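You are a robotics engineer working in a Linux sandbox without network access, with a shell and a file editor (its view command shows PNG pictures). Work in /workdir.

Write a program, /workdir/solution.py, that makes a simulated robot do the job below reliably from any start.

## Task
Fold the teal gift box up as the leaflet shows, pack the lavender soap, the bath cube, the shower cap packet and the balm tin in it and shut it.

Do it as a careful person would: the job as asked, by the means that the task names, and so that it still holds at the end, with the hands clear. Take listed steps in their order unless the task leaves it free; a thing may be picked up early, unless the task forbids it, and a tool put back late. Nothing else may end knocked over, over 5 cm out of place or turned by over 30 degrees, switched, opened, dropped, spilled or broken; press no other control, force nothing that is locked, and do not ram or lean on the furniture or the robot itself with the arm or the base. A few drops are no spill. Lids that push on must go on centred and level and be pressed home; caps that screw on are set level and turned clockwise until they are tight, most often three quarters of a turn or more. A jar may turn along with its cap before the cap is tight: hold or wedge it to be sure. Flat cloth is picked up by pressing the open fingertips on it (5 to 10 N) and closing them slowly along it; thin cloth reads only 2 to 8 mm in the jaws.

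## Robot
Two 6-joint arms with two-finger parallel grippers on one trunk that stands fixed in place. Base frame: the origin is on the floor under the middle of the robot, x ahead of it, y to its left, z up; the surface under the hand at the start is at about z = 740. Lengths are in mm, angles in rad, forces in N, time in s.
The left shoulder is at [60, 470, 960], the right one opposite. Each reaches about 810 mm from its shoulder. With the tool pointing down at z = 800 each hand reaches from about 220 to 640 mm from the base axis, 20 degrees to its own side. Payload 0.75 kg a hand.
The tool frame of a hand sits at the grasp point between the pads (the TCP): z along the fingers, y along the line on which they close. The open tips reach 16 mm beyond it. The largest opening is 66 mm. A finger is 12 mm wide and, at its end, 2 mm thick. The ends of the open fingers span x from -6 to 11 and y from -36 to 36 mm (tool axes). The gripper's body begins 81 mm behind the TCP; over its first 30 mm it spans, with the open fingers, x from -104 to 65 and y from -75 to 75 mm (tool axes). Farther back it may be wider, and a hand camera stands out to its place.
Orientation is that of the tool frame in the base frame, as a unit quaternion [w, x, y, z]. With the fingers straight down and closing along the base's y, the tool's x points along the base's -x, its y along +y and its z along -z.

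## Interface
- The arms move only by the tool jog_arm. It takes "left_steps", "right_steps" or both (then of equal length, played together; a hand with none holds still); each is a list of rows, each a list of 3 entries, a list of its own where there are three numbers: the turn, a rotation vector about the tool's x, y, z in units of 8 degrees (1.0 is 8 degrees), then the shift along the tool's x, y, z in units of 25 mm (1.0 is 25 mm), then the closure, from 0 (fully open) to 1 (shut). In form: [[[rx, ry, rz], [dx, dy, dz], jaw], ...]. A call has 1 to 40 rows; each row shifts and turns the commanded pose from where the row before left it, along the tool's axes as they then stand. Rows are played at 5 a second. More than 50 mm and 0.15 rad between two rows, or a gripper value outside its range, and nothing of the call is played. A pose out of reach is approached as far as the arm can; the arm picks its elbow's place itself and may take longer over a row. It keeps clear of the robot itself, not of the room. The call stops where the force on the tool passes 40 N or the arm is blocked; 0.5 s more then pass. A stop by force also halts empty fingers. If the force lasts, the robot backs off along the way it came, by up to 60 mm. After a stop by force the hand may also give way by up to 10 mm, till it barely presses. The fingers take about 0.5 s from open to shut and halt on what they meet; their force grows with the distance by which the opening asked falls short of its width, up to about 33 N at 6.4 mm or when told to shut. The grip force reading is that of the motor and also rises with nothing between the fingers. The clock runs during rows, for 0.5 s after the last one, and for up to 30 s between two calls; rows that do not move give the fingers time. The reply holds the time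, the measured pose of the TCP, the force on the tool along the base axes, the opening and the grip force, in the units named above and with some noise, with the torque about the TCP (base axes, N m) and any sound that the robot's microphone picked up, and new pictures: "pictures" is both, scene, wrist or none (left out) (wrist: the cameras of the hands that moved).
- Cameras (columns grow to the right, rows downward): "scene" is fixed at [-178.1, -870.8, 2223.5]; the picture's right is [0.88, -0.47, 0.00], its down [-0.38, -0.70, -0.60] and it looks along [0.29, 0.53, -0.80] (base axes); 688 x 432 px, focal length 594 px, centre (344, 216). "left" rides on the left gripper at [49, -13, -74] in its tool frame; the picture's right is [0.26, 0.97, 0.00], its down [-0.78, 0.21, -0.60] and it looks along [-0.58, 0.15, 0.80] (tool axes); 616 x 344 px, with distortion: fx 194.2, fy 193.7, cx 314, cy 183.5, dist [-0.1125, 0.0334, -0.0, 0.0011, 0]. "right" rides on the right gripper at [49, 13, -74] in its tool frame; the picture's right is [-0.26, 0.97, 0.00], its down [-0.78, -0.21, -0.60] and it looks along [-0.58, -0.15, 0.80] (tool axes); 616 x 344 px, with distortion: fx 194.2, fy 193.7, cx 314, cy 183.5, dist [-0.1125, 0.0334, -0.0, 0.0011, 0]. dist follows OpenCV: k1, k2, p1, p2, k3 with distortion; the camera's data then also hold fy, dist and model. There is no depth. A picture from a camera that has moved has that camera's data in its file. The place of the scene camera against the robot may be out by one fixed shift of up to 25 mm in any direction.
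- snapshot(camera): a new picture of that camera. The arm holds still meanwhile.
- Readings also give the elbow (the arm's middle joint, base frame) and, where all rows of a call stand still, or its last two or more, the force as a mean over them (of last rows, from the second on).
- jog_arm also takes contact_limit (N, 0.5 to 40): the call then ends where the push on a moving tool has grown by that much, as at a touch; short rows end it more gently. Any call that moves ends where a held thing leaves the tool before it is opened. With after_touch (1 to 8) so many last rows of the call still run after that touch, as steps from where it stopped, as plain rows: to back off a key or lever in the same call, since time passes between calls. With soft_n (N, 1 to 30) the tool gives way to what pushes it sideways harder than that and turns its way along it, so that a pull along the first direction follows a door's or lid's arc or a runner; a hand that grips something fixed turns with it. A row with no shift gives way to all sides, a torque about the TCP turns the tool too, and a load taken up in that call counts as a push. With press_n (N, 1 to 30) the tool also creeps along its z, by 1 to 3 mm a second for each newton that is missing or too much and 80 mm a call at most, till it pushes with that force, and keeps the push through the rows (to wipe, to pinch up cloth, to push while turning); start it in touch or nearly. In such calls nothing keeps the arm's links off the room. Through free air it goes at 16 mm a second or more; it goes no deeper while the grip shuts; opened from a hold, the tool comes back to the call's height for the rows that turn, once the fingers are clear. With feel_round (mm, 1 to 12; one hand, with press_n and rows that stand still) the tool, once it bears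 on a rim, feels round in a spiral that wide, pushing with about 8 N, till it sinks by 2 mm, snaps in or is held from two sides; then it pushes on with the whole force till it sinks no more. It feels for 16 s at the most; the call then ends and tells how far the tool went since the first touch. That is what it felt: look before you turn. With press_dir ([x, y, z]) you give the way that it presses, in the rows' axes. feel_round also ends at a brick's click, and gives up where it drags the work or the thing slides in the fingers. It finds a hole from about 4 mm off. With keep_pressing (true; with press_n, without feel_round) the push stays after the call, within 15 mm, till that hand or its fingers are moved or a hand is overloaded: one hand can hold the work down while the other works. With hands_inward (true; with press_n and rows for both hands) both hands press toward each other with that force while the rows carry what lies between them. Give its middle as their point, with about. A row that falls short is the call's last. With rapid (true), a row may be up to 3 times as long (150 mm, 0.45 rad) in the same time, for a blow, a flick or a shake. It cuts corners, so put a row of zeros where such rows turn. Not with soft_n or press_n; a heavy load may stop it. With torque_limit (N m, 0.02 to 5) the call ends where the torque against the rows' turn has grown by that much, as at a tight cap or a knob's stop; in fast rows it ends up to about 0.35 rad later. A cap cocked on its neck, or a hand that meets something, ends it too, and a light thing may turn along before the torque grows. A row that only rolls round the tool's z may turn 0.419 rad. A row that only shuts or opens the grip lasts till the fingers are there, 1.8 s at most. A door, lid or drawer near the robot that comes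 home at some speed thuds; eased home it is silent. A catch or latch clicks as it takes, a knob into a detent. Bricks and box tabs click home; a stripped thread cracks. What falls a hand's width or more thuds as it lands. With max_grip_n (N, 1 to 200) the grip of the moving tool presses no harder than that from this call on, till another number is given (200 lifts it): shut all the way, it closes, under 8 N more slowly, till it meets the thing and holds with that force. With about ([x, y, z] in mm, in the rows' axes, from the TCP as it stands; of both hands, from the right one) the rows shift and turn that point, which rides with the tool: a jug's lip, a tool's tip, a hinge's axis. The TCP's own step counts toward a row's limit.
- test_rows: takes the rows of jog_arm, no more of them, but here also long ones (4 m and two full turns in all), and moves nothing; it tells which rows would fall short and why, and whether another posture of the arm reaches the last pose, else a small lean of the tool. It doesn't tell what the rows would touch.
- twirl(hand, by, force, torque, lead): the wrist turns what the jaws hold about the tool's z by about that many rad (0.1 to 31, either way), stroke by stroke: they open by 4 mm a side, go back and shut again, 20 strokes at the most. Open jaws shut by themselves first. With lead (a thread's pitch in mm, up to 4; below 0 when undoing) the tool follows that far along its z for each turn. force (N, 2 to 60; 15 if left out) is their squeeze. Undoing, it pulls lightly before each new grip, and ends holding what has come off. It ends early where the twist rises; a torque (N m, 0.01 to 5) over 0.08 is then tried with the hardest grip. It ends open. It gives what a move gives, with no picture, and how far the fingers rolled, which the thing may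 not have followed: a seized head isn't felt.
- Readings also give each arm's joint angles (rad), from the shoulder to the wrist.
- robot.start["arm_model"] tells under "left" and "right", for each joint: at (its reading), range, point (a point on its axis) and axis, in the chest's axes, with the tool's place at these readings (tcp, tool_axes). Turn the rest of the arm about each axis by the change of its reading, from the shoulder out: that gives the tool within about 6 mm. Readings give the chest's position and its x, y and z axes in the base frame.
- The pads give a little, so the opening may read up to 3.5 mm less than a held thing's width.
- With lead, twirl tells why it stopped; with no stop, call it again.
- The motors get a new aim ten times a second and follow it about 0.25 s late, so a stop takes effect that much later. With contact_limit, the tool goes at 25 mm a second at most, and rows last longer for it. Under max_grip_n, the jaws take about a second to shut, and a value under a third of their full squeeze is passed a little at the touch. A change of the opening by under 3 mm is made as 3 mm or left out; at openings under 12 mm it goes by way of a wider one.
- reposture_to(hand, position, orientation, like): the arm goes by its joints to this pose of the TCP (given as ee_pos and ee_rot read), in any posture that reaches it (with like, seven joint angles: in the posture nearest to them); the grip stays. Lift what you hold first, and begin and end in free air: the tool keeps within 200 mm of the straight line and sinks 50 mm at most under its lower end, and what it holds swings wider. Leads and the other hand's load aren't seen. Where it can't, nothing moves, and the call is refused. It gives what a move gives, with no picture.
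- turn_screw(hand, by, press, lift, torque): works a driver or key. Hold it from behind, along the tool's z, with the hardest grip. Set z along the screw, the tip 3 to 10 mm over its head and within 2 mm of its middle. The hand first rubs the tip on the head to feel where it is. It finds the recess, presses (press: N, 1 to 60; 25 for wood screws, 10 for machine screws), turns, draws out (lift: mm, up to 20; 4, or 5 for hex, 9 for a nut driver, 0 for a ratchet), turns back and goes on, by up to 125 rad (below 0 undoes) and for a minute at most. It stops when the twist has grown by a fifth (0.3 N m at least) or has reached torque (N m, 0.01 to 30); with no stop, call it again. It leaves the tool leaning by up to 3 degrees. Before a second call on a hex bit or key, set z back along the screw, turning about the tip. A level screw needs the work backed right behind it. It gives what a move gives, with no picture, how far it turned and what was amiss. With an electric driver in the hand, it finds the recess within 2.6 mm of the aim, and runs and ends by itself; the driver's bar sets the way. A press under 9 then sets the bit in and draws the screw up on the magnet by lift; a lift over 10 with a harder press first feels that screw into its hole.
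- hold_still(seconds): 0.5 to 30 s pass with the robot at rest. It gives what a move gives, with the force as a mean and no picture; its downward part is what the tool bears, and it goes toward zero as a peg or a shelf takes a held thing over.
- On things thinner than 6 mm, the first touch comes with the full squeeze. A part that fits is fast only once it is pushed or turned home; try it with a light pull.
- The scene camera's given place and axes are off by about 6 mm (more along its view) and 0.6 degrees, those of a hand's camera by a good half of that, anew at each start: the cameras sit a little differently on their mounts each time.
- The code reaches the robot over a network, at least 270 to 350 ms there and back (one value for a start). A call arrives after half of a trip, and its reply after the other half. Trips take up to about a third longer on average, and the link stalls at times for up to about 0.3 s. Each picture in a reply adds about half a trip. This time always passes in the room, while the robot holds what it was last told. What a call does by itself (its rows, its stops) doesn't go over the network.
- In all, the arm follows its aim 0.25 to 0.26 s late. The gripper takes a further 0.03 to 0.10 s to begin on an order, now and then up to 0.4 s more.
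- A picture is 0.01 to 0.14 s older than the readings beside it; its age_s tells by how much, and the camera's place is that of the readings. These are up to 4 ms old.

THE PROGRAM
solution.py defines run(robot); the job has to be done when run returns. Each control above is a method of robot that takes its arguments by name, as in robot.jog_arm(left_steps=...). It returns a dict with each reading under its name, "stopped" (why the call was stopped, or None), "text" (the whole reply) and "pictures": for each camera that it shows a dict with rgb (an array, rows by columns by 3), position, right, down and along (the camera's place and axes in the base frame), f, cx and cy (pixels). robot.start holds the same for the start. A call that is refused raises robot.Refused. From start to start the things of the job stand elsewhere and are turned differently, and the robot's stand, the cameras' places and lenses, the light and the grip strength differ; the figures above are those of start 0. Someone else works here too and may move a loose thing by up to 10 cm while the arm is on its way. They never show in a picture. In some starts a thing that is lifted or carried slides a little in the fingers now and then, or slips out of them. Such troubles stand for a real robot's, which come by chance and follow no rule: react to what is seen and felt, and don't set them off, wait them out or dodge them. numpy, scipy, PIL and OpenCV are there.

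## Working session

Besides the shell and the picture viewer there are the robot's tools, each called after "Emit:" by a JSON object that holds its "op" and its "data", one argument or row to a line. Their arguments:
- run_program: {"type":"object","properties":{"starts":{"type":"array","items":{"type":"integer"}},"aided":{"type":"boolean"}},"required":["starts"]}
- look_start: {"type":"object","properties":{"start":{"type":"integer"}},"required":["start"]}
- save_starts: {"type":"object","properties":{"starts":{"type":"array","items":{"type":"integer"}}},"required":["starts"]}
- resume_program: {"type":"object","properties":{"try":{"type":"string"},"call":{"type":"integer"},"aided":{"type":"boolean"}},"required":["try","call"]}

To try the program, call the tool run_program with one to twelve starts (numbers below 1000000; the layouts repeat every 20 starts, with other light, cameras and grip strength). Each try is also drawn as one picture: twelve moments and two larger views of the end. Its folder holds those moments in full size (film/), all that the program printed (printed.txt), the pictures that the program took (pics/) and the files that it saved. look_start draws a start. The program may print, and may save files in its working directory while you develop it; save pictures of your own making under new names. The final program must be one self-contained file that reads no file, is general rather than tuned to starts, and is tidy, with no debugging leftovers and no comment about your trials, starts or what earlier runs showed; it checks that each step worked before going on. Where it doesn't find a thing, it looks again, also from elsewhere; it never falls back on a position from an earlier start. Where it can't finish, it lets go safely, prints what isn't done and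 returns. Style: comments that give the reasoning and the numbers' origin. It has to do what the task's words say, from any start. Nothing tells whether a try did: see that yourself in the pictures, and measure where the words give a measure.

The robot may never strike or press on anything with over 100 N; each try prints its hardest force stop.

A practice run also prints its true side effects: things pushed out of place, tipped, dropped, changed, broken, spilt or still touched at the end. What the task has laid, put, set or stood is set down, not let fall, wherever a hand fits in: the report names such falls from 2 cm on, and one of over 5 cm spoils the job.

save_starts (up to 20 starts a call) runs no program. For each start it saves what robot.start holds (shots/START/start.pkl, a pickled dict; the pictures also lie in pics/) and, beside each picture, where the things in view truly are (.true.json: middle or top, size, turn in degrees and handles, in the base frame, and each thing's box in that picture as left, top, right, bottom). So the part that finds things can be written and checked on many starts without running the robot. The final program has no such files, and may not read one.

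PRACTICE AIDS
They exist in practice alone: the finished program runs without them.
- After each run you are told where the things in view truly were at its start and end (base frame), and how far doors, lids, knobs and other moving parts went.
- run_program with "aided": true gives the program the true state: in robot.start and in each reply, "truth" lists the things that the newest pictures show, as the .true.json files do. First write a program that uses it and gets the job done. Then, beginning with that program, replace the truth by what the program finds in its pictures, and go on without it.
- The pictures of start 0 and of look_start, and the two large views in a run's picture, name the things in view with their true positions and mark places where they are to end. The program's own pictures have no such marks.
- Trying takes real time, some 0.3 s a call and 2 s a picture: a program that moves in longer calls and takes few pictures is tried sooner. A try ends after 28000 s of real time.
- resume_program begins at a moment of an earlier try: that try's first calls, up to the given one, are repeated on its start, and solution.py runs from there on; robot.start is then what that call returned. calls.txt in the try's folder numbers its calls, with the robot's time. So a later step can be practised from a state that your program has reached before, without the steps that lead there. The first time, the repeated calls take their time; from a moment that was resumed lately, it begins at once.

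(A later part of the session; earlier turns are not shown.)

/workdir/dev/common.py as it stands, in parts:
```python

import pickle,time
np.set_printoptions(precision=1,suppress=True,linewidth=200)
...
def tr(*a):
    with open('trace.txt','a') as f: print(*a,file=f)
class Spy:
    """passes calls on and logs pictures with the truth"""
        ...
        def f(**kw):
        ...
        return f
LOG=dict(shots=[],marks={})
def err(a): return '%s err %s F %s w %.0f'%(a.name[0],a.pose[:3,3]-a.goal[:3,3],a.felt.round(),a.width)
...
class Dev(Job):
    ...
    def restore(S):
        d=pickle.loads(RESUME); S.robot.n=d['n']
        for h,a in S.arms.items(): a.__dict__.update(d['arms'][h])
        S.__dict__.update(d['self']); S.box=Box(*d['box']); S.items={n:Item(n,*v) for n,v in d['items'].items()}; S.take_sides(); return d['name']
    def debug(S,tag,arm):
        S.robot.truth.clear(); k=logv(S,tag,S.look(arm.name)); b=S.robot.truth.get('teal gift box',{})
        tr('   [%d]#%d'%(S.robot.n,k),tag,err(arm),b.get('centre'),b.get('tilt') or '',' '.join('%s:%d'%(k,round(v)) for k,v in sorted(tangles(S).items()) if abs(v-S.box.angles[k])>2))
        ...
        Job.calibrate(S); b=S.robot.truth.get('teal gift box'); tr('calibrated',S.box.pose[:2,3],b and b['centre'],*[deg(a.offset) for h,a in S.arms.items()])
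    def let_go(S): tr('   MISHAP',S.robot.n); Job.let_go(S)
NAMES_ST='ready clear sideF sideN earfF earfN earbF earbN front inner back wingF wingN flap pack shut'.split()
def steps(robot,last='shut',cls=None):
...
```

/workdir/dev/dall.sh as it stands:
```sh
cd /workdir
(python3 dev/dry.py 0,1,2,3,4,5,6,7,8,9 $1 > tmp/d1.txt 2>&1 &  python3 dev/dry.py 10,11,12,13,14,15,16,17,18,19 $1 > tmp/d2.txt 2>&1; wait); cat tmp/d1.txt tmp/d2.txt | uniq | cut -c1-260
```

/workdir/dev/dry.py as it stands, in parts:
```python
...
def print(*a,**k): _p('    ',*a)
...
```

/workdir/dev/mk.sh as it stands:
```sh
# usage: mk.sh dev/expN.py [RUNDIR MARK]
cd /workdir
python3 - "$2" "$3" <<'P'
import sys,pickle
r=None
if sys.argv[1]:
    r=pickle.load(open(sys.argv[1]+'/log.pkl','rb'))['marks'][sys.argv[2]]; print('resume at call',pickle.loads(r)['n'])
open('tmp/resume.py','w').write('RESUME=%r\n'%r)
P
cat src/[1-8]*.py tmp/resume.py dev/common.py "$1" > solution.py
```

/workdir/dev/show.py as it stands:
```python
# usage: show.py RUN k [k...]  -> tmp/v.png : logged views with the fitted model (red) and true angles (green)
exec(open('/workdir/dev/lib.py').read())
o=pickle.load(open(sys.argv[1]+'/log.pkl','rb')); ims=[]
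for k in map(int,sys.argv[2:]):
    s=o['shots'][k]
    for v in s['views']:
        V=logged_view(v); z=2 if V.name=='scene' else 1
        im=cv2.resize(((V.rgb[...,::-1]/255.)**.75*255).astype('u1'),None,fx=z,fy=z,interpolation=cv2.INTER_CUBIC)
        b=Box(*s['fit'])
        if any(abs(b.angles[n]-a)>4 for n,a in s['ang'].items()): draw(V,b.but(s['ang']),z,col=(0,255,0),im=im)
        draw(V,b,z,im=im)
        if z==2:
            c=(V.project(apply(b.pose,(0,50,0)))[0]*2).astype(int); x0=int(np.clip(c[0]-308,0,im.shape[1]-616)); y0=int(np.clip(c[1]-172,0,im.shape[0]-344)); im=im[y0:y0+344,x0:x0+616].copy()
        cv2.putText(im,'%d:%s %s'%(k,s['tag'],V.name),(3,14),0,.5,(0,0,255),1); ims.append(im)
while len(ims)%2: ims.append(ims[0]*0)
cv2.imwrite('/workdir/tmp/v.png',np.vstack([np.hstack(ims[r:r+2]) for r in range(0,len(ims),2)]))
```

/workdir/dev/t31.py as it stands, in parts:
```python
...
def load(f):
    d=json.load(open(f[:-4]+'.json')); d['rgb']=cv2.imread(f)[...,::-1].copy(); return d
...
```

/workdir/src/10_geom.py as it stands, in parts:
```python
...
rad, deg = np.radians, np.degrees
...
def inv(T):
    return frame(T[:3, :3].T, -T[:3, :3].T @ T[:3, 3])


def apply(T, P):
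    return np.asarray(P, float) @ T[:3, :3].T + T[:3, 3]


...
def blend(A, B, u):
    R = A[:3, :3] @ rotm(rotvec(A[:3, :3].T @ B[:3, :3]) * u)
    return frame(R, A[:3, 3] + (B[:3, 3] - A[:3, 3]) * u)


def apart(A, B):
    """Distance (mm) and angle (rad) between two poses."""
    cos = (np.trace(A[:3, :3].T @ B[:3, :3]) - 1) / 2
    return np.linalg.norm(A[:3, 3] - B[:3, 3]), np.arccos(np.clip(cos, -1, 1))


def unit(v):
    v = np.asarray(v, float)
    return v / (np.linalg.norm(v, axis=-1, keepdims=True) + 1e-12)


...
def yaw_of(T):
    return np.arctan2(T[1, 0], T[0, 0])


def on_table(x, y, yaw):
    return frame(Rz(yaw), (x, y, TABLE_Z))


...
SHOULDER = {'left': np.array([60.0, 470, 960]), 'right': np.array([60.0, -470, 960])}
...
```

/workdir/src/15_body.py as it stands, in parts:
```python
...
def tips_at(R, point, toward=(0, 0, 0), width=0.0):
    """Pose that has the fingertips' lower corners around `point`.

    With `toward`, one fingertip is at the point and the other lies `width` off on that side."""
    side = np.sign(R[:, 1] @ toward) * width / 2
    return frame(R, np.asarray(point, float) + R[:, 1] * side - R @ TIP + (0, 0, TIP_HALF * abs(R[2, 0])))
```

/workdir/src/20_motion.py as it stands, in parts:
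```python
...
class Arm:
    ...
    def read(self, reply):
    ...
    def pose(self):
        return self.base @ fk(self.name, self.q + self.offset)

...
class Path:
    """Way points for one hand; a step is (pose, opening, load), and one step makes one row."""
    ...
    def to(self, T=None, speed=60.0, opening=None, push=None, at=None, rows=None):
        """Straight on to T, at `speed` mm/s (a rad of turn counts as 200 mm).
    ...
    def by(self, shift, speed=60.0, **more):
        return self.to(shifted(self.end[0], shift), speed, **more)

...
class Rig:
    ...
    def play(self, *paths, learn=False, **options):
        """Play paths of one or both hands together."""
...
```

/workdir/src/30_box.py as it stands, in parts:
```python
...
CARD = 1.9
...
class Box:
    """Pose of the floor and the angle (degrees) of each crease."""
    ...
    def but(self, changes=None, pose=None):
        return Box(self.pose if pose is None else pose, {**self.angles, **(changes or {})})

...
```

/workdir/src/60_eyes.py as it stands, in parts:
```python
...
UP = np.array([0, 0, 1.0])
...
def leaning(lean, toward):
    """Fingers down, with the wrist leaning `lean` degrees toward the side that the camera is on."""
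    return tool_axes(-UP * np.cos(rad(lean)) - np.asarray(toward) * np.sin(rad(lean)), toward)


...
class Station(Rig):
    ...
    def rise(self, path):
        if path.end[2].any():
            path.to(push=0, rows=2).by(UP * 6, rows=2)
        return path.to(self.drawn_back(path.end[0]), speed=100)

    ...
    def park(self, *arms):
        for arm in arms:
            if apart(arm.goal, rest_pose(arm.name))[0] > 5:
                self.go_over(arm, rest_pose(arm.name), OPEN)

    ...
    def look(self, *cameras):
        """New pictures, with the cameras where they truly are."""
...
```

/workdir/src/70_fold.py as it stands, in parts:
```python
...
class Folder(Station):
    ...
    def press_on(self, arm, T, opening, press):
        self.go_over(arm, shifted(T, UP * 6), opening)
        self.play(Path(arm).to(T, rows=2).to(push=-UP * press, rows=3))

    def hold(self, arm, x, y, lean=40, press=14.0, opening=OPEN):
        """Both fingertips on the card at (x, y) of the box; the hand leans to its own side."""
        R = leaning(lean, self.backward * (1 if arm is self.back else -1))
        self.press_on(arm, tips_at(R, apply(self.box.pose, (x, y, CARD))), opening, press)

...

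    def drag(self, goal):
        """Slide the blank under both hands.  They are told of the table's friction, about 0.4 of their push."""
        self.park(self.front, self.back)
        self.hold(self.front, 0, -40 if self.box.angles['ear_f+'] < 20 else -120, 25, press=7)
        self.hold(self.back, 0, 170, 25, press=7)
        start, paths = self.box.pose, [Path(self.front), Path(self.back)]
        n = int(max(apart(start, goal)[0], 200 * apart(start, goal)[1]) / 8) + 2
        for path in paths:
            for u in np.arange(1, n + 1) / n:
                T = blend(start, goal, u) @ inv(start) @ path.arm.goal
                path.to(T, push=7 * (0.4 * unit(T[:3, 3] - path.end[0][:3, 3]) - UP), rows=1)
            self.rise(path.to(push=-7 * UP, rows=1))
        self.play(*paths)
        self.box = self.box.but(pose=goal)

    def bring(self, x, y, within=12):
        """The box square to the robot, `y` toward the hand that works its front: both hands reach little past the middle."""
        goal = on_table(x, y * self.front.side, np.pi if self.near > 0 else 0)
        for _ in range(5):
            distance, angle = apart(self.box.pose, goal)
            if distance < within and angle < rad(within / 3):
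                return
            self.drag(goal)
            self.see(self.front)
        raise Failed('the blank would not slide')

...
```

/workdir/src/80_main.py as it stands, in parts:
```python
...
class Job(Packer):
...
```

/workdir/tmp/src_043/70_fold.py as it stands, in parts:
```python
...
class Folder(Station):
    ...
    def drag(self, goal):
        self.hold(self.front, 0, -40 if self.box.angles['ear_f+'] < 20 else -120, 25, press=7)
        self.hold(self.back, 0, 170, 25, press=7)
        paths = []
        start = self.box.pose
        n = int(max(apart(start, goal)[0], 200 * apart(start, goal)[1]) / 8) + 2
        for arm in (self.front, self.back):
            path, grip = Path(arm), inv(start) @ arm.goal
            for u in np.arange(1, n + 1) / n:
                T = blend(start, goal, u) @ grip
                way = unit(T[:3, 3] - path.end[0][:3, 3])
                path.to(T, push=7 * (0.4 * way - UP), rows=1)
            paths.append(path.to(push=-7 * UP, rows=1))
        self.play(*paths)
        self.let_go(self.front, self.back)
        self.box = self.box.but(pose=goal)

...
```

```bash
cd /workdir; cat runs/047_start0/trace.txt | cut -c1-200; python3 dev/show.py runs/047_start0 0 1 2 3
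```

```text
[471]#0 v3 392,46,178 wing+:65 back:37 lid:-2 flap:3
   [473]#1 p r err [-2.8  7.8  4.8] F [-1.  0.  4.] w 45 [391.0, 47.0, 741.0]  flap:5 side-:89
   [475]#2 p r err [10.2  1.9  7.8] F [-1.  1.  0.] w 23 [391.0, 47.0, 741.0]  flap:5 side-:89
   [477]#3 p r err [-0.8  5.4  4.8] F [-2. -4.  1.] w 1 [391.0, 47.0, 741.0]  back:47 flap:5 lid:-13 side-:89
   [480]#4 p r err [-4.3  3.5 -0.6] F [ 3. -1. -2.] w 48 [391.0, 48.0, 741.0]  flap:5 side-:89
```

View /workdir/tmp/v.png

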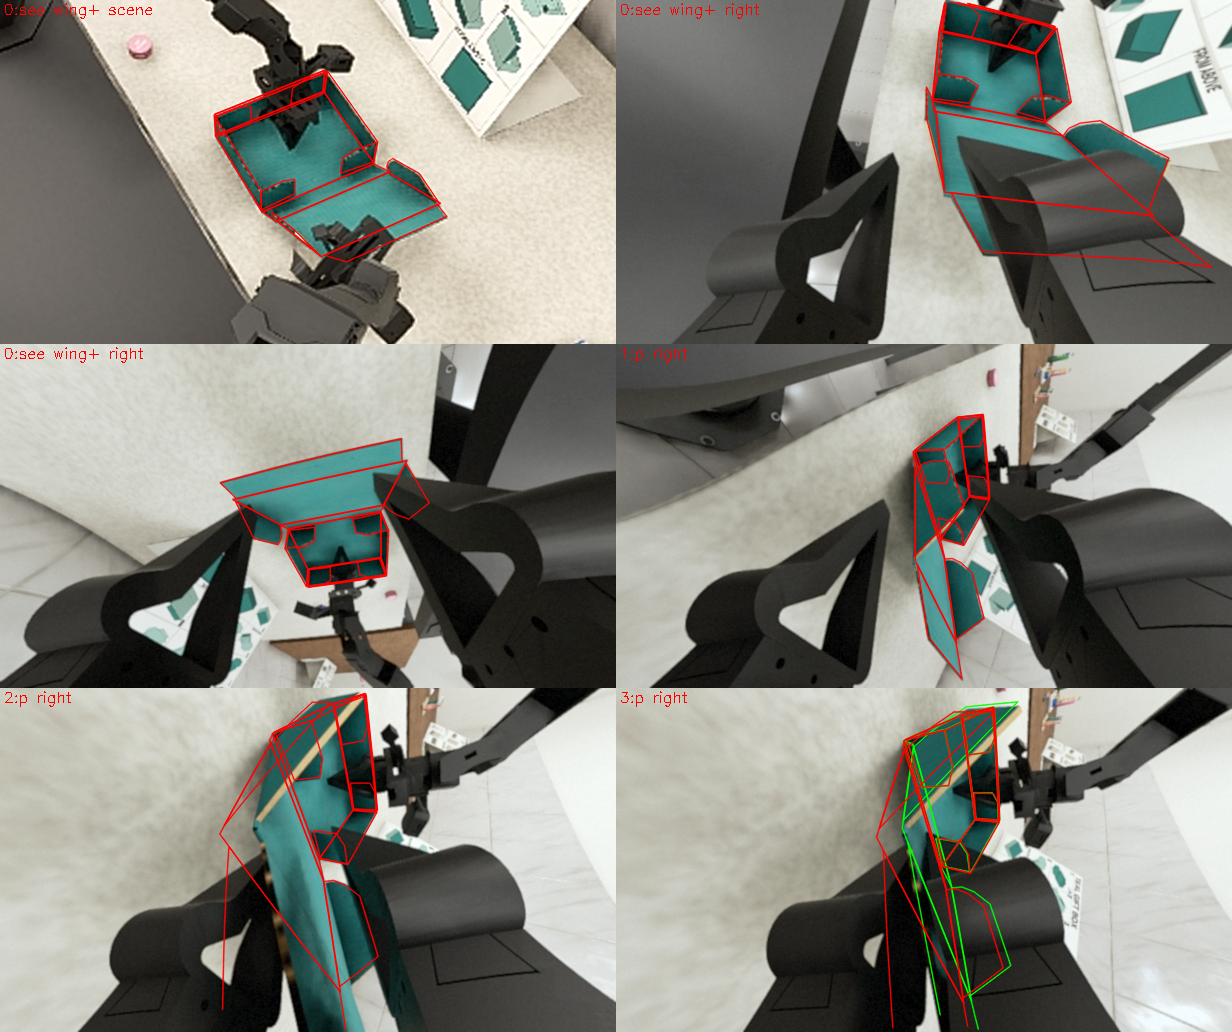

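```bash
cd /workdir; python3 - <<'E'
p='dev/common.py'; s=open(p).read()
s=s.replace("""    def let_go(S):""","""    def play(S,*paths,**k):
        rows=max(len(p.steps) for p in paths); plans=[S.aims(p,rows) for p in paths]; before=[(p.arm.q.copy(),p.arm.trim.copy()) for p in paths]
        Job.play(S,*paths,**k); f=sys._getframe(1); who=[]
        while len(who)<3 and f: who+=[f.f_code.co_name]*(f.f_code.co_name not in('play','pinch_move')); f=f.f_back
        for p,(aims,q,way),(q0,trim) in zip(paths,plans,before):
            a=p.arm; LOG['moves'].append(dict(n=S.robot.n,who=who,hand=a.name,q0=q0,want=q,got=a.q.copy(),way=way,trim=trim,lead=aims[-2][0],aim=aims[-1][0],free=k.get('learn',False),load=a.load,rows=len(p.steps),miss=a.pose[:3,3]-a.goal[:3,3],width=(a.width,a.opening),felt=a.felt,pose=a.pose))
    def let_go(S):""")
s=s.replace("LOG=dict(shots=[],marks={})","LOG=dict(shots=[],marks={},moves=[])").replace("import pickle,time","import pickle,time,sys")
open(p,'w').write(s)
E
head -c 1500 runs/047_start0/calls.txt; echo; tail -12 runs/047_start0/calls.txt | cut -c1-300
```

```text
1 0.2 s snapshot
2 0.8 s snapshot
3 2.2 s reposture_to
4 3.3 s reposture_to
5 7.0 s jog_arm
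6 7.4 s snapshot
7 8.0 s snapshot
8 8.6 s snapshot
9 17.9 s jog_arm
10 18.3 s snapshot
11 23.7 s jog_arm
12 24.1 s snapshot
13 28.9 s jog_arm
14 29.3 s snapshot
15 34.0 s jog_arm
16 34.4 s snapshot
17 41.2 s jog_arm
18 41.6 s snapshot
19 45.8 s jog_arm
20 46.2 s snapshot
21 53.1 s jog_arm
22 53.5 s snapshot
23 61.7 s jog_arm
24 66.8 s jog_arm
25 67.2 s snapshot
26 74.6 s jog_arm
27 75.0 s snapshot
28 82.5 s jog_arm
29 82.8 s snapshot
30 89.3 s jog_arm
31 89.8 s snapshot
32 96.2 s jog_arm
33 96.6 s snapshot
34 103.0 s jog_arm
35 103.4 s snapshot
36 110.1 s jog_arm
37 110.5 s snapshot
38 117.5 s jog_arm
39 117.9 s snapshot
40 119.6 s hold_still
41 120.0 s snapshot
42 120.6 s snapshot
43 121.2 s snapshot
44 126.9 s jog_arm
45 127.2 s snapshot
46 130.0 s jog_arm
47 134.6 s jog_arm
48 137.5 s jog_arm
49 139.2 s jog_arm
50 141.5 s jog_arm
51 145.0 s jog_arm
52 145.4 s snapshot
53 146.0 s snapshot
54 152.5 s jog_arm
55 152.9 s snapshot
56 159.1 s jog_arm
57 159.5 s snapshot
58 162.3 s jog_arm
59 164.0 s jog_arm
60 165.7 s jog_arm
61 167.4 s jog_arm
62 172.3 s jog_arm
63 176.8 s jog_arm
64 179.2 s jog_arm
65 182.6 s jog_arm
66 183.0 s snapshot
67 183.6 s snapshot
68 190.6 s jog_arm
69 191.0 s snapshot
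70 193.0 s hold_still
71 198.4 s jog_arm
72 203.8 s jog_arm
73 206.3 s jog_arm
74 212.7 s jog_arm
75 215.2 s jog_arm
76 221.7 s jog_arm
77 222.1 s snapshot
78 222.7 s snapshot
79 229.3 s jog_arm

471 1645.8 s snapshot
472 1655.2 s jog_arm
473 1655.5 s snapshot
474 1664.7 s jog_arm
475 1665.1 s snapshot
476 1670.5 s jog_arm
477 1670.9 s snapshot
478 1673.7 s jog_arm
479 1674.0 s snapshot
480 1687.2 s hold_still
481 1691.6 s jog_arm
482 1692.0 s snapshot
```

```bash
cd /workdir; cat > dev/moves.py <<'E'
import pickle,sys,numpy as np
np.set_printoptions(precision=0,suppress=True,linewidth=200)
for run in sys.argv[1:2]:
    M=pickle.load(open(run+'/log.pkl','rb'))['moves']
    for m in M:
        if len(sys.argv)>2 and not any(w in m['who'] for w in sys.argv[2:]): continue
        print(m['n'],m['hand'][0],'/'.join(m['who'][:2]),'q',np.degrees(m['want']),'err',(m['got']-m['want'])*1000,'way',m['way'],'miss',m['miss'],'F',m['load'][:3],'w%.0f'%m['width'][0])
E
cat > dev/exp_dr.py <<'E'
class X(Dev):
    k=0
    def drag(S,goal):
        tr('drag to',goal[:2,3],'from',S.box.pose[:2,3],deg(yaw_of(S.box.pose))); S.k+=1
        if S.k>3: raise SystemExit
        S.park(S.front,S.back)
        S.hold(S.front, 0, -40, 25, press=7); S.debug('h1',S.front)
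        S.hold(S.back, 0, 170, 25, press=7); S.debug('h2',S.back)
        start, paths = S.box.pose, [Path(S.front), Path(S.back)]
        n = int(max(apart(start, goal)[0], 200 * apart(start, goal)[1]) / 8) + 2
        for path in paths:
            for u in np.arange(1, n + 1) / n:
                T = blend(start, goal, u) @ inv(start) @ path.arm.goal
                path.to(T, push=7 * (0.4 * unit(T[:3, 3] - path.end[0][:3, 3]) - UP), rows=1)
        S.play(*paths); S.debug('d',S.front); S.debug('d',S.back)
        S.play(*[S.rise(Path(a).to(push=-7*UP,rows=1)) for a in (S.front,S.back)])
        S.box = S.box.but(pose=goal)
def run(robot):
    try: steps(robot,'wingN',X)
    except SystemExit: pass
E
sh dev/mk.sh dev/exp_dr.py runs/046_start6 clear; grep -v spot runs/046_start6/trace.txt | head -30 | cut -c1-150
```

```text
resume at call 84
calibrated True [440.7  40.8] [438.0, 40.0, 741.0] {'left': array([-0.2,  0.2, -0.3,  0.9,  0.1,  0.4]), 'right': array([ 0.4, -0.2,  0.3, -0.3, -2. ,
== mark ready call 40 t 121.3
[54]#5 v3 440,41,154 
[68]#8 v4 441,41,154 
[83]#11 v3 441,41,154 
== mark clear call 84 t 254.8
[92]#13 v2 432,35,162 !off [3.1 0.4] tilt 0 
[101]#14 v2 429,37,164 
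[110]#15 v2 422,38,166 
[119]#16 v2 419,41,167 
[128]#17 v2 417,42,169 
   MISHAP 128
[134]#18 v2 417,42,168 !off [3.1 1. ] tilt 0 side-:0
[141]#19 v2 414,42,170 
[150]#20 v2 411,43,171 
[159]#21 v2 407,45,172 
[168]#22 v2 405,45,173 !off [3.1 0.8] tilt 0 
[177]#23 v2 403,45,174 
   MISHAP 177
[183]#24 v2 403,46,174 !off [3.4 0.7] tilt 0 side-:0
[190]#25 v2 401,46,174 
[199]#26 v2 399,46,175 !off [3.3 0.2] tilt 0 
[208]#27 v2 397,47,175 
[217]#28 v2 396,47,176 
[230]#29 v3 396,51,176 !off [3.1 0.7] tilt 0 side-:4
[242]#30 v3 390,54,179 !off [3.1 0.7] tilt 0 side-:15
[254]#31 v4 388,52,180 !off [3.2 0. ] tilt 0 side-:88 ear_f-:-7 ear_b-:-10
== mark sideF call 255 t 820.6
[264]#32 v2 412,52,180 !off [3.8 0.7] tilt 0 
[275]#33 v3 414,55,179 side+:3
```

Emit:
{"op": "resume_program", "data": {
  "try": "046_start6",
  "call": 84,
  "aided": true
}}

```text
start 6: the program ran to its end; ended at 362 s after 43 calls; force stops 0; side effects: none; picture: runs/048_start6/film.png
truly, at the start (base frame, mm): teal gift box middle [438.0, 40.0, 741.0], turned 154.0 degrees; lavender soap middle [570.0, 424.0, 751.0], turned 150.0 degrees; teal gift box inside top [438.0, 39.0, 742.0], turned 154.0 degrees; bath cube middle [426.0, -335.0, 752.0], turned 83.0 degrees; shower cap packet middle [689.0, -149.0, 749.0], turned 41.0 degrees; balm tin middle [380.0, 306.0, 750.0], turned -169.0 degrees; teal gift box lid middle [348.0, -147.0, 741.0], turned to 0.0 degrees (shut 90.0, open 0.0); teal gift box left lid wing middle [448.0, -199.0, 741.0], turned to 0.0 degrees (shut 90.0, open 0.0); teal gift box right front ear middle [375.0, 189.0, 741.0], turned to -0.0 degrees (shut 90.0, open 0.0); teal gift box back wall middle [392.0, -55.0, 741.0], turned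 to -0.0 degrees (shut 90.0, open 0.0); teal gift box left back ear middle [502.0, -107.0, 741.0], turned to 0.0 degrees (shut 90.0, open 0.0); teal gift box lid flap middle [305.0, -235.0, 741.0], turned to 0.0 degrees (shut 90.0, open 0.0); teal gift box right side middle [328.0, 93.0, 741.0], turned to 0.0 degrees (shut 90.0, open 0.0); teal gift box front wall middle [484.0, 135.0, 741.0], turned to -0.0 degrees (shut 90.0, open 0.0); teal gift box wall top middle [497.0, 161.0, 741.0], turned to -0.0 degrees (shut 90.0, open 0.0); teal gift box right lid wing middle [245.0, -101.0, 741.0], turned to 0.0 degrees (shut 90.0, open 0.0)
truly, at the end (base frame, mm): teal gift box middle [421.0, 39.0, 741.0], turned 166.0 degrees; lavender soap middle [570.0, 424.0, 751.0], turned 150.0 degrees; teal gift box inside top [421.0, 38.0, 742.0], turned 166.0 degrees; bath cube middle [535.0, -452.0, 752.0], turned 90.0 degrees; shower cap packet middle [518.0, -557.0, 749.0], turned 0.0 degrees; balm tin middle [408.0, 509.0, 750.0], turned -133.0 degrees; teal gift box lid middle [371.0, -163.0, 741.0], turned to 0.0 degrees (shut 90.0, open 0.0); teal gift box front wall middle [447.0, 141.0, 741.0], turned to 0.1 degrees (shut 90.0, open 0.0); teal gift box right front ear middle [329.0, 171.0, 741.0], turned to 0.1 degrees (shut 90.0, open 0.0); teal gift box wall top middle [453.0, 169.0, 741.0], turned to -0.0 degrees (shut 90.0, open 0.0); teal gift box lid flap middle [348.0, -258.0, 741.0], turned to 0.0 degrees (shut 90.0, open 0.0); teal gift box inner wall middle [460.0, 196.0, 741.0], turned to -0.0 degrees (shut 90.0, open 0.0); teal gift box left lid wing middle [480.0, -194.0, 741.0], turned to 0.2 degrees (shut 90.0, open 0.0); teal gift box right side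 middle [303.0, 68.0, 741.0], turned to 0.2 degrees (shut 90.0, open 0.0); teal gift box back wall middle [396.0, -64.0, 741.0], turned to -0.0 degrees (shut 90.0, open 0.0); teal gift box right lid wing middle [261.0, -139.0, 741.0], turned to 0.3 degrees (shut 90.0, open 0.0)
truly, parts that move: teal gift box lid turns from 90 (shut) to 0 (open) degrees: 0 at the start, 0 to 0 on the way, 0 at the end; teal gift box left lid wing turns from 90 (shut) to 0 (open) degrees: 0 at the start, 0 to 0.3 on the way, 0.2 at the end; teal gift box right front ear turns from 90 (shut) to 0 (open) degrees: -0 at the start, -0 to 0.1 on the way, 0.1 at the end; teal gift box back wall turns from 90 (shut) to 0 (open) degrees: -0 at the start, -0 to 0.1 on the way, -0 at the end; teal gift box left back ear turns from 90 (shut) to 0 (open) degrees: 0 at the start, 0 to 0 on the way, 0 at the end; teal gift box lid flap turns from 90 (shut) to 0 (open) degrees: 0 at the start, 0 to 0 on the way, 0 at the end; teal gift box right side turns from 90 (shut) to 0 (open) degrees: 0 at the start, 0 to 0.2 on the way, 0.2 at the end; teal gift box front wall turns from 90 (shut) to 0 (open) degrees: -0 at the start, -0 to 0.1 on the way, 0.1 at the end
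```

```bash
cd /workdir; cat runs/048_start6/trace.txt | cut -c1-170; python3 dev/moves.py runs/048_start6 drag | head -12; python3 dev/moves.py runs/048_start6 press_on | head -8
```

```text
drag to [385.  48.] from [440.7  41.2] 154.3856911686697
   [88]#0 h1 l err [ 0.6 -0.2  0.8] F [ 6. -8.  7.] w 66 [438.0, 40.0, 741.0]  
   [91]#1 h2 r err [0.3 0.1 0.6] F [1. 2. 5.] w 66 [438.0, 41.0, 741.0]  
   [93]#2 d l err [-7.4 -1.3  1.4] F [ 3. -0.  4.] w 66 [429.0, 35.0, 741.0]  
   [94]#3 d r err [ 2.6 -2.9  0.8] F [-5.  0.  7.] w 66 [429.0, 35.0, 741.0]  
[97]#4 v2 432,36,162 
drag to [385.  48.] from [432.4  35.6] 162.09461849709692
   [102]#5 h1 l err [ 0.3 -0.5  0.7] F [ 5. -8.  7.] w 66 [430.0, 35.0, 741.0]  
   [105]#6 h2 r err [0.2 0.7 0.7] F [2. 3. 5.] w 66 [430.0, 36.0, 741.0]  
   [107]#7 d l err [-5.2  0.1  1.1] F [ 4. -1.  6.] w 66 [425.0, 36.0, 741.0]  
   [108]#8 d r err [ 1.  -0.7  0.7] F [ 1. -4. 10.] w 66 [425.0, 36.0, 741.0]  
[111]#9 v2 427,37,165 
drag to [385.  48.] from [427.3  37.1] 164.6262438896254
   [116]#10 h1 l err [ 0.7 -1.   0.9] F [-0. -4.  7.] w 66 [425.0, 37.0, 741.0]  
   [119]#11 h2 r err [-0.7  0.3  0.9] F [1. 3. 5.] w 66 [425.0, 38.0, 741.0]  
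   [121]#12 d l err [-4.9  0.   1. ] F [-2.  3.  7.] w 66 [420.0, 39.0, 741.0]  
   [122]#13 d r err [-0.4  0.2  0.7] F [-1. -3.  6.] w 65 [420.0, 39.0, 741.0]  
[125]#14 v2 424,39,166 
drag to [385.  48.] from [424.   39.2] 166.2737999877975
85 r go_over/park q [ 31. -13. 124.   0.  71.  -9.] err [-1. -1.  5.  3. -6. -4.] way [-1. -1.  1.  1. -1. -1.] miss [-0.  0. -1.] F [0. 0. 0.] w66
87 l press_on/hold q [-35.  53.  67. -30.  59.  95.] err [ -8.  -4.  -2.  28.  -4. -10.] way [-1.  1. -1. -1. -1.  1.] miss [ 1. -0.  1.] F [ 0.  0. -7.] w66
90 r press_on/hold q [ 45.  32. 111.  33.  16. -54.] err [-0. -1. -2. -5.  3.  2.] way [-1.  1. -0.  1. -1. -1.] miss [0. 0. 1.] F [ 0.  0. -7.] w66
92 l drag/bring q [-42.  38.  99. -38.  31.  78.] err [-14.  -8.   5.  26.  12.   2.] way [-1. -1.  1. -1. -1. -1.] miss [-7. -1.  1.] F [-3.  0. -7.] w66
92 r drag/bring q [ 38.  36. 104.  41.  32. -91.] err [ -5.  -3.   0. -19.  -2.  16.] way [-1.  1. -1. -1.  1. -1.] miss [ 3. -3.  1.] F [ 3.  1. -7.] w66
95 l drag/bring q [-38.  23. 104. -31.  41.  73.] err [-2.  1.  4.  4. -3. -5.] way [ 1. -1.  1.  1.  1. -1.] miss [-1.  0. -2.] F [0. 0. 0.] w66
95 r drag/bring q [ 34.  20. 109.  33.  43. -84.] err [-0.  3.  1.  8. -2. -5.] way [-1. -1.  1. -1.  1.  1.] miss [-0.  1. -1.] F [0. 0. 0.] w66
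98 l go_over/park q [-31. -14. 124.  -1.  69.   3.] err [-0.  1.  1.  1.  1.  1.] way [ 1. -1.  1.  1.  1. -1.] miss [-0.  0. -1.] F [0. 0. 0.] w66
99 r go_over/park q [ 31. -13. 124.   0.  71.  -9.] err [ 0. -1.  3. -0.  1.  7.] way [-1. -1.  1. -1.  1.  1.] miss [-1. -1. -1.] F [0. 0. 0.] w66
101 l press_on/hold q [-37.  50.  74. -31.  51.  89.] err [ -8.  -3.  -5.  31.  -2. -18.] way [-0.  1. -1. -1. -1.  1.] miss [ 0. -0.  1.] F [ 0.  0. -7.] w66
104 r press_on/hold q [ 41.  33. 110.  41.  21. -72.] err [ 0. -1. -1.  2.  1. -5.] way [-1.  1.  1.  1. -1. -1.] miss [0. 1. 1.] F [ 0.  0. -7.] w66
106 l drag/bring q [-42.  38.  99. -38.  31.  78.] err [-10.  -8.   6.  28.   8.  -3.] way [-1. -1.  1. -1. -1. -1.] miss [-5.  0.  1.] F [-3.  1. -7.] w66
86 l go_over/press_on q [-35.  53.  67. -30.  59.  94.] err [ 3.  0.  0.  1. -5.  2.] way [-1.  1. -1. -1. -1.  1.] miss [ 2.  1. -1.] F [0. 0. 0.] w66
87 l press_on/hold q [-35.  53.  67. -30.  59.  95.] err [ -8.  -4.  -2.  28.  -4. -10.] way [-1.  1. -1. -1. -1.  1.] miss [ 1. -0.  1.] F [ 0.  0. -7.] w66
89 r go_over/press_on q [ 45.  31. 112.  31.  17. -52.] err [  2.   1.  -0.  18.  -2. -12.] way [ 1.  1. -1.  1. -1. -1.] miss [-1.  1.  0.] F [0. 0. 0.] w66
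90 r press_on/hold q [ 45.  32. 111.  33.  16. -54.] err [-0. -1. -2. -5.  3.  2.] way [-1.  1. -0.  1. -1. -1.] miss [0. 0. 1.] F [ 0.  0. -7.] w66
100 l go_over/press_on q [-37.  49.  74. -31.  52.  88.] err [ 1. -1.  5. -0. -5. -2.] way [-1.  1. -1. -1. -1.  1.] miss [-0.  1. -1.] F [0. 0. 0.] w66
101 l press_on/hold q [-37.  50.  74. -31.  51.  89.] err [ -8.  -3.  -5.  31.  -2. -18.] way [-0.  1. -1. -1. -1.  1.] miss [ 0. -0.  1.] F [ 0.  0. -7.] w66
103 r go_over/press_on q [ 41.  32. 110.  39.  22. -71.] err [ 2.  3. -4. -8. -0.  6.] way [ 1.  1. -1.  1. -1. -1.] miss [ 0.  1. -0.] F [0. 0. 0.] w66
104 r press_on/hold q [ 41.  33. 110.  41.  21. -72.] err [ 0. -1. -1.  2.  1. -5.] way [-1.  1.  1.  1. -1. -1.] miss [0. 1. 1.] F [ 0.  0. -7.] w66
```

```bash
cd /workdir; cat > dev/exp_dr.py <<'E'
def where(S):
    S.robot.truth.clear(); S.look('scene'); b=S.robot.truth['teal gift box']; return on_table(*b['centre'][:2],rad(b['yaw']))
def run(robot):
    S=Dev(Spy(robot)); S.restore(); S.park(S.front,S.back); arm=S.front; way=1
    for lean,press,opening,speed in ((0,7,66,40),(10,7,66,40),(25,7,66,40),(40,7,66,40),(-12,7,66,40),(0,14,66,40),(25,14,66,40),(0,7,0,40),(25,7,0,40),(0,3,66,40),(25,7,66,100),(0,7,66,100)):
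        A=where(S); S.box=Box(A); p=apply(A,(0,30,CARD)); toward=unit((SHOULDER[arm.name]-p)*(1,1,0))
        try:
            S.press_on(arm,tips_at(leaning(lean,toward),p),opening,press); p0=arm.pose[:3,3]; d=toward*way
            S.play(Path(arm).to(push=press*(0.4*d-UP),rows=1).by(d*30,speed)); moved=(arm.pose[:3,3]-p0)@d; F=arm.felt
            S.play(S.rise(Path(arm).to(push=-press*UP,rows=1))); B=where(S)
            tr(lean,press,opening,speed,'way',way,'hand %.0f'%moved,'card',apply(B,(0,30,CARD))-p,'%.0f'%((apply(B,(0,30,CARD))-p)@d),F); way=-way
        except Failed as e: tr(lean,e)
E
sh dev/mk.sh dev/exp_dr.py runs/046_start6 clear
```

```text
resume at call 84
```

Emit:
{"op": "resume_program", "data": {
  "try": "046_start6",
  "call": 84,
  "aided": true
}}

```text
start 6: the program ran to its end; ended at 408 s after 62 calls; force stops 0; side effects: none; picture: runs/049_start6/film.png
truly, at the start (base frame, mm): teal gift box middle [438.0, 40.0, 741.0], turned 154.0 degrees; lavender soap middle [570.0, 424.0, 751.0], turned 150.0 degrees; teal gift box inside top [438.0, 39.0, 742.0], turned 154.0 degrees; bath cube middle [426.0, -335.0, 752.0], turned 83.0 degrees; shower cap packet middle [689.0, -149.0, 749.0], turned 41.0 degrees; balm tin middle [380.0, 306.0, 750.0], turned -169.0 degrees; teal gift box lid middle [348.0, -147.0, 741.0], turned to 0.0 degrees (shut 90.0, open 0.0); teal gift box left lid wing middle [448.0, -199.0, 741.0], turned to 0.0 degrees (shut 90.0, open 0.0); teal gift box right front ear middle [375.0, 189.0, 741.0], turned to -0.0 degrees (shut 90.0, open 0.0); teal gift box back wall middle [392.0, -55.0, 741.0], turned to -0.0 degrees (shut 90.0, open 0.0); teal gift box left back ear middle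 [502.0, -107.0, 741.0], turned to 0.0 degrees (shut 90.0, open 0.0); teal gift box lid flap middle [305.0, -235.0, 741.0], turned to 0.0 degrees (shut 90.0, open 0.0); teal gift box right side middle [328.0, 93.0, 741.0], turned to 0.0 degrees (shut 90.0, open 0.0); teal gift box front wall middle [484.0, 135.0, 741.0], turned to -0.0 degrees (shut 90.0, open 0.0); teal gift box wall top middle [497.0, 161.0, 741.0], turned to -0.0 degrees (shut 90.0, open 0.0); teal gift box right lid wing middle [245.0, -101.0, 741.0], turned to 0.0 degrees (shut 90.0, open 0.0)
truly, at the end (base frame, mm): teal gift box middle [428.0, 52.0, 741.0], turned 155.0 degrees; lavender soap middle [570.0, 424.0, 751.0], turned 150.0 degrees; teal gift box inside top [428.0, 51.0, 742.0], turned 155.0 degrees; bath cube middle [535.0, -452.0, 752.0], turned 90.0 degrees; shower cap packet middle [518.0, -557.0, 749.0], turned 0.0 degrees; balm tin middle [408.0, 509.0, 750.0], turned -133.0 degrees; teal gift box back wall middle [383.0, -43.0, 741.0], turned to 0.0 degrees (shut 90.0, open 0.0); teal gift box right side middle [318.0, 105.0, 741.0], turned to 0.4 degrees (shut 90.0, open 0.0); teal gift box left side middle [539.0, 0.0, 741.0], turned to 0.4 degrees (shut 90.0, open 0.0); teal gift box front wall middle [474.0, 148.0, 741.0], turned to 0.0 degrees (shut 90.0, open 0.0); teal gift box right back ear middle [273.0, 10.0, 741.0], turned to 0.3 degrees (shut 90.0, open 0.0); teal gift box left back ear middle [493.0, -95.0, 741.0], turned to 0.3 degrees (shut 90.0, open 0.0); teal gift box wall top middle [486.0, 173.0, 741.0], turned to 0.0 degrees (shut 90.0, open 0.0); teal gift box lid middle [339.0, -135.0, 741.0], turned to -0.0 degrees (shut 90.0, open 0.0); teal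 gift box right front ear middle [364.0, 201.0, 741.0], turned to 0.2 degrees (shut 90.0, open 0.0); teal gift box left front ear middle [584.0, 96.0, 741.0], turned to 0.2 degrees (shut 90.0, open 0.0)
truly, parts that move: teal gift box lid turns from 90 (shut) to 0 (open) degrees: 0 at the start, -0.1 to 0 on the way, -0 at the end; teal gift box left lid wing turns from 90 (shut) to 0 (open) degrees: 0 at the start, 0 to 0.1 on the way, 0.1 at the end; teal gift box right front ear turns from 90 (shut) to 0 (open) degrees: -0 at the start, -0 to 0.5 on the way, 0.2 at the end; teal gift box back wall turns from 90 (shut) to 0 (open) degrees: -0 at the start, -0 to 0.1 on the way, 0 at the end; teal gift box left back ear turns from 90 (shut) to 0 (open) degrees: 0 at the start, 0 to 0.4 on the way, 0.3 at the end; teal gift box lid flap turns from 90 (shut) to 0 (open) degrees: 0 at the start, 0 to 0 on the way, 0 at the end; teal gift box right side turns from 90 (shut) to 0 (open) degrees: 0 at the start, 0 to 0.5 on the way, 0.4 at the end; teal gift box front wall turns from 90 (shut) to 0 (open) degrees: -0 at the start, -0 to 0.3 on the way, 0 at the end
```

```bash
cd /workdir; cat runs/049_start6/trace.txt | cut -c1-170
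```

```text
0 7 66 40 way 1 hand 34 card [-17.  22.   0.] 28 [-6.3  8.6  5.7]
10 7 66 40 way -1 hand 29 card [ 16. -20.   0.] 26 [-8.8  8.8  4. ]
25 7 66 40 way 1 hand 34 card [-14.5  17.8   0. ] 23 [ 1.2 -2.3  7.4]
40 the left hand cannot reach [404.  39. 764.]
-12 the left hand cannot reach [413.  28. 764.]
0 14 66 40 way -1 hand 34 card [ 18. -22.   0.] 28 [-9.6 10.  11.7]
25 14 66 40 way 1 hand 38 card [-15.5  19.8   0. ] 25 [ 3.2 -5.  14.3]
0 7 0 40 way -1 hand 34 card [ 19. -23.   0.] 30 [ 7.4 -8.9  3.8]
25 7 0 40 way 1 hand 34 card [-15.  17.   0.] 23 [ 0.4 -0.5  6.3]
0 the left hand cannot reach [436.  -1. 758.]
25 7 66 100 way -1 hand 30 card [ 15.5 -20.8   0. ] 26 [ 1.2 -1.1  4. ]
0 7 66 100 way 1 hand 35 card [-16.  21.   0.] 26 [-8.  10.5  3.2]
```

```bash
cd /workdir; python3 - <<'E'
p='src/70_fold.py'; s=open(p).read()
old=s[s.index('    def drag(self, goal):'):s.index('    def bring(self')]
new='''    def drag(self, goal):
        """Slide the blank under both hands.  They are told of the table's friction, about 0.4 of their push.

        The tips grip little better than the table, so they stand far apart, and the one it turns about presses lightly."""
        start, places = self.box.pose, {self.front: (0, -115), self.back: (0, 245)}
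        ways = [np.linalg.norm(apply(goal, (*place, 0)) - apply(start, (*place, 0))) for place in places.values()]
        n, paths = int(max(ways) / 8) + 2, []
        self.park(*places)
        for (arm, place), way in zip(places.items(), ways):
            press = 3 + 8 * (way / max(ways)) ** 2
            self.hold(arm, *place, 20, press)
            path = Path(arm)
            for u in np.arange(1, n + 1) / n:
                T = blend(start, goal, u) @ inv(start) @ arm.goal
                path.to(T, push=press * (0.4 * unit(T[:3, 3] - path.end[0][:3, 3]) - UP), rows=1)
            paths.append(self.rise(path.to(push=-press * UP, rows=1)))
        self.play(*paths)
        self.box = self.box.but(pose=goal)

'''
s=s.replace(old,new); open(p,'w').write(s)
E
grep -n "def drag" -A22 src/70_fold.py | head -30; sh dev/dall.sh 2>&1 | cut -c1-200 | tail -24
```

```text
99:    def drag(self, goal):
100-        """Slide the blank under both hands.  They are told of the table's friction, about 0.4 of their push.
101-
102-        The tips grip little better than the table, so they stand far apart, and the one it turns about presses lightly."""
103-        start, places = self.box.pose, {self.front: (0, -115), self.back: (0, 245)}
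104-        ways = [np.linalg.norm(apply(goal, (*place, 0)) - apply(start, (*place, 0))) for place in places.values()]
105-        n, paths = int(max(ways) / 8) + 2, []
106-        self.park(*places)
107-        for (arm, place), way in zip(places.items(), ways):
108-            press = 3 + 8 * (way / max(ways)) ** 2
109-            self.hold(arm, *place, 20, press)
110-            path = Path(arm)
111-            for u in np.arange(1, n + 1) / n:
112-                T = blend(start, goal, u) @ inv(start) @ arm.goal
113-                path.to(T, push=press * (0.4 * unit(T[:3, 3] - path.end[0][:3, 3]) - UP), rows=1)
114-            paths.append(self.rise(path.to(push=-press * UP, rows=1)))
115-        self.play(*paths)
116-        self.box = self.box.but(pose=goal)
117-
118-    def bring(self, x, y, within=12):
119-        """The box square to the robot, `y` toward the hand that works its front: both hands reach little past the middle."""
120-        goal = on_table(x, y * self.front.side, np.pi if self.near > 0 else 0)
121-        for _ in range(5):
0 657s cap0/15 cub0/15 soa0/71 cub12/127 tin0/67 cap0/127 | joint 49 pack/move_item
1 706s cap0/15 cub0/15 tin0/15 soa0/71 cub12/127 tin0/67 cap0/126 | plat 10 shut/shut_lid | leaf -6 wingF/bend | joint 53 pack/move_item | q4 148 inner/bend
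2 665s cap0/15 tin0/15 soa0/71 cub12/127 tin0/67 cap0/126 | plat 12 shut/shut_lid | q4 150 inner/bend
3 682s cap0/15 cub0/15 soa0/71 cub12/127 tin0/67 cap0/127 | plat 12 shut/shut_lid | leaf -6 wingF/bend | joint 43 pack/move_item
4 723s cap0/15 soa0/15 tin0/15 cub0/55 soa0/71 cub12/127 tin0/67 cap0/126 | plat -0 clear/move_item | joint 42 pack/move_item
5 730s tin0/15 cub0/15 soa0/15 cap0/15 soa0/71 cub22/128 tin0/67 cap0/126 | plat 11 shut/shut_lid | q4 164 inner/bend
6 692s cub0/15 tin0/15 cap32/42 soa0/71 cub12/127 tin0/67 cap0/127 | plat 14 shut/shut_lid | joint 34 clear/move_item | q4 113 clear/move_item
7 692s tin0/15 cap0/15 soa0/128 cub0/67 tin12/127 cap0/71 | plat 13 shut/shut_lid | leaf -10 wingF/bend | joint 41 pack/move_item | q4 172 inner/bend
8 690s cub0/15 cap32/42 soa0/71 cub22/128 tin0/67 cap0/126 | joint 58 clear/move_item | q4 90 clear/move_item
9 709s cub0/15 soa0/15 tin0/15 soa0/69 cub12/127 tin0/67 cap0/127 | plat 9 shut/shut_lid | leaf -0 wingF/bend | q4 141 inner/bend
10 718s cap0/15 cub0/15 tin0/15 soa0/15 soa0/71 cub22/128 tin0/67 cap0/126 | plat 2 sideF/hold* | q4 123 sideF/hold*
11 684s tin0/15 cap0/15 soa0/71 cub22/103 tin0/67 cap0/126 | 
12 731s cub12/16 tin0/15 soa0/15 cap0/41 soa0/67 cub22/129 tin0/67 cap0/126 | plat 14 shut/shut_lid
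13 725s cap0/15 tin0/15 cub0/15 soa0/15 soa0/71 cub22/128 tin0/67 cap0/126 | plat 9 shut/shut_lid | joint 15 sideF/lift_from_flat | q4 149 inner/bend
14 691s cub0/15 tin0/40 soa0/71 cub22/128 tin0/67 cap0/126 | leaf -6 wingF/bend | reach 8 shut/park* | joint 54 wingF/squeeze*
15 676s soa0/15 soa0/67 cub12/117 tin0/67 cap0/116 | reach 7 pack/move_item | joint 31 pack/move_item
16 712s cub0/15 soa0/15 cap0/15 soa0/71 cub12/128 tin0/67 cap0/126 | leaf -4 wingF/bend | joint 48 pack/move_item | q4 138 inner/bend
17 700s cap0/15 cub0/15 soa0/15 soa0/71 cub22/128 tin0/67 cap0/126 | plat 12 pack/move_item | leaf -6 wingF/bend
18 688s cub12/16 cap22/42 soa0/71 cub22/128 tin0/67 cap0/127 | leaf -14 wingF/bend | q4 125 inner/bend
19 707s cub0/35 soa0/15 tin0/15 soa0/67 cub22/128 tin0/67 cap0/126 | plat 14 shut/shut_lid | leaf -2 wingF/bend | q4 181 inner/bend
```

```bash
cd /workdir; python3 - <<'E'
p='src/70_fold.py'; s=open(p).read()
s=s.replace("""        start, places = self.box.pose, {self.front: (0, -115), self.back: (0, 245)}
""","""        start = self.box.pose
        aside = np.clip(apply(start, (0, 245, 0))[0] - 340, -60, 0) * self.near      # off the robot's own platform
        places = {self.front: (0, -115), self.back: (aside, 245)}
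""")
open(p,'w').write(s)
E
python3 dev/dry.py 10,6,7 | cut -c1-200; echo "def run(robot): steps(robot,'sideF')" > dev/exp_dr.py; sh dev/mk.sh dev/exp_dr.py runs/046_start6 clear
```

```text
10 719s cap0/15 cub0/15 tin0/15 soa0/15 soa0/71 cub22/128 tin0/67 cap0/126 | 
6 692s cub0/15 tin0/15 cap32/42 soa0/71 cub12/127 tin0/67 cap0/127 | plat 14 shut/shut_lid | joint 34 clear/move_item | q4 113 clear/move_item
7 692s tin0/15 cap0/15 soa0/128 cub0/67 tin12/127 cap0/71 | plat 13 shut/shut_lid | leaf -10 wingF/bend | joint 41 pack/move_item | q4 172 inner/bend
resume at call 84
```

Emit:
{"op": "resume_program", "data": {
  "try": "046_start6",
  "call": 84,
  "aided": true
}}

```text
start 6: the program ran to its end; ended at 449 s after 61 calls; force stops 0; side effects: guest box is still touched; picture: runs/050_start6/film.png
truly, at the start (base frame, mm): teal gift box middle [438.0, 40.0, 741.0], turned 154.0 degrees; lavender soap middle [570.0, 424.0, 751.0], turned 150.0 degrees; teal gift box inside top [438.0, 39.0, 742.0], turned 154.0 degrees; bath cube middle [426.0, -335.0, 752.0], turned 83.0 degrees; shower cap packet middle [689.0, -149.0, 749.0], turned 41.0 degrees; balm tin middle [380.0, 306.0, 750.0], turned -169.0 degrees; teal gift box lid middle [348.0, -147.0, 741.0], turned to 0.0 degrees (shut 90.0, open 0.0); teal gift box left lid wing middle [448.0, -199.0, 741.0], turned to 0.0 degrees (shut 90.0, open 0.0); teal gift box right front ear middle [375.0, 189.0, 741.0], turned to -0.0 degrees (shut 90.0, open 0.0); teal gift box back wall middle [392.0, -55.0, 741.0], turned to -0.0 degrees (shut 90.0, open 0.0); teal gift box left back ear middle [502.0, -107.0, 741.0], turned to 0.0 degrees (shut 90.0, open 0.0); teal gift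 box lid flap middle [305.0, -235.0, 741.0], turned to 0.0 degrees (shut 90.0, open 0.0); teal gift box right side middle [328.0, 93.0, 741.0], turned to 0.0 degrees (shut 90.0, open 0.0); teal gift box front wall middle [484.0, 135.0, 741.0], turned to -0.0 degrees (shut 90.0, open 0.0); teal gift box wall top middle [497.0, 161.0, 741.0], turned to -0.0 degrees (shut 90.0, open 0.0); teal gift box right lid wing middle [245.0, -101.0, 741.0], turned to 0.0 degrees (shut 90.0, open 0.0)
truly, at the end (base frame, mm): teal gift box middle [362.0, 66.0, 741.0], turned 176.0 degrees; lavender soap middle [570.0, 424.0, 751.0], turned 150.0 degrees; teal gift box inside top [362.0, 65.0, 742.0], turned 176.0 degrees; bath cube middle [535.0, -452.0, 752.0], turned 90.0 degrees; shower cap packet middle [518.0, -557.0, 749.0], turned 0.0 degrees; balm tin middle [408.0, 509.0, 750.0], turned -133.0 degrees; teal gift box back wall middle [356.0, -39.0, 741.0], turned to 0.2 degrees (shut 90.0, open 0.0); teal gift box right back ear middle [234.0, -31.0, 741.0], turned to 1.0 degrees (shut 90.0, open 0.0); teal gift box left side middle [459.0, 60.0, 767.0], turned to 87.1 degrees (shut 90.0, open 0.0); teal gift box left back ear middle [457.0, -45.0, 766.0], turned to -7.8 degrees (shut 90.0, open 0.0); teal gift box right side middle [240.0, 74.0, 741.0], turned to 0.1 degrees (shut 90.0, open 0.0); teal gift box lid middle [349.0, -141.0, 741.0], turned to -0.2 degrees (shut 90.0, open 0.0); teal gift box right lid wing middle [236.0, -138.0, 741.0], turned to 0.2 degrees (shut 90.0, open 0.0); teal gift box left front ear middle [470.0, 166.0, 767.0], turned to -7.9 degrees (shut 90.0, open 0.0); teal gift box front wall middle [369.0, 172.0, 741.0], turned to 0.1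 degrees (shut 90.0, open 0.0); teal gift box right front ear middle [247.0, 180.0, 741.0], turned to 0.2 degrees (shut 90.0, open 0.0)
truly, parts that move: teal gift box lid turns from 90 (shut) to 0 (open) degrees: 0 at the start, -0.2 to 0 on the way, -0.2 at the end; teal gift box left lid wing turns from 90 (shut) to 0 (open) degrees: 0 at the start, 0 to 0.4 on the way, 0.4 at the end; teal gift box right front ear turns from 90 (shut) to 0 (open) degrees: -0 at the start, -0.2 to 0.2 on the way, 0.2 at the end; teal gift box back wall turns from 90 (shut) to 0 (open) degrees: -0 at the start, -0.1 to 0.2 on the way, 0.2 at the end; teal gift box left back ear turns from 90 (shut) to 0 (open) degrees: 0 at the start, -20.1 to 1.2 on the way, -7.8 at the end; teal gift box lid flap turns from 90 (shut) to 0 (open) degrees: 0 at the start, 0 to 0.3 on the way, 0.3 at the end; teal gift box right side turns from 90 (shut) to 0 (open) degrees: 0 at the start, 0 to 0.2 on the way, 0.1 at the end; teal gift box front wall turns from 90 (shut) to 0 (open) degrees: -0 at the start, -0.2 to 0.2 on the way, 0.1 at the end
```

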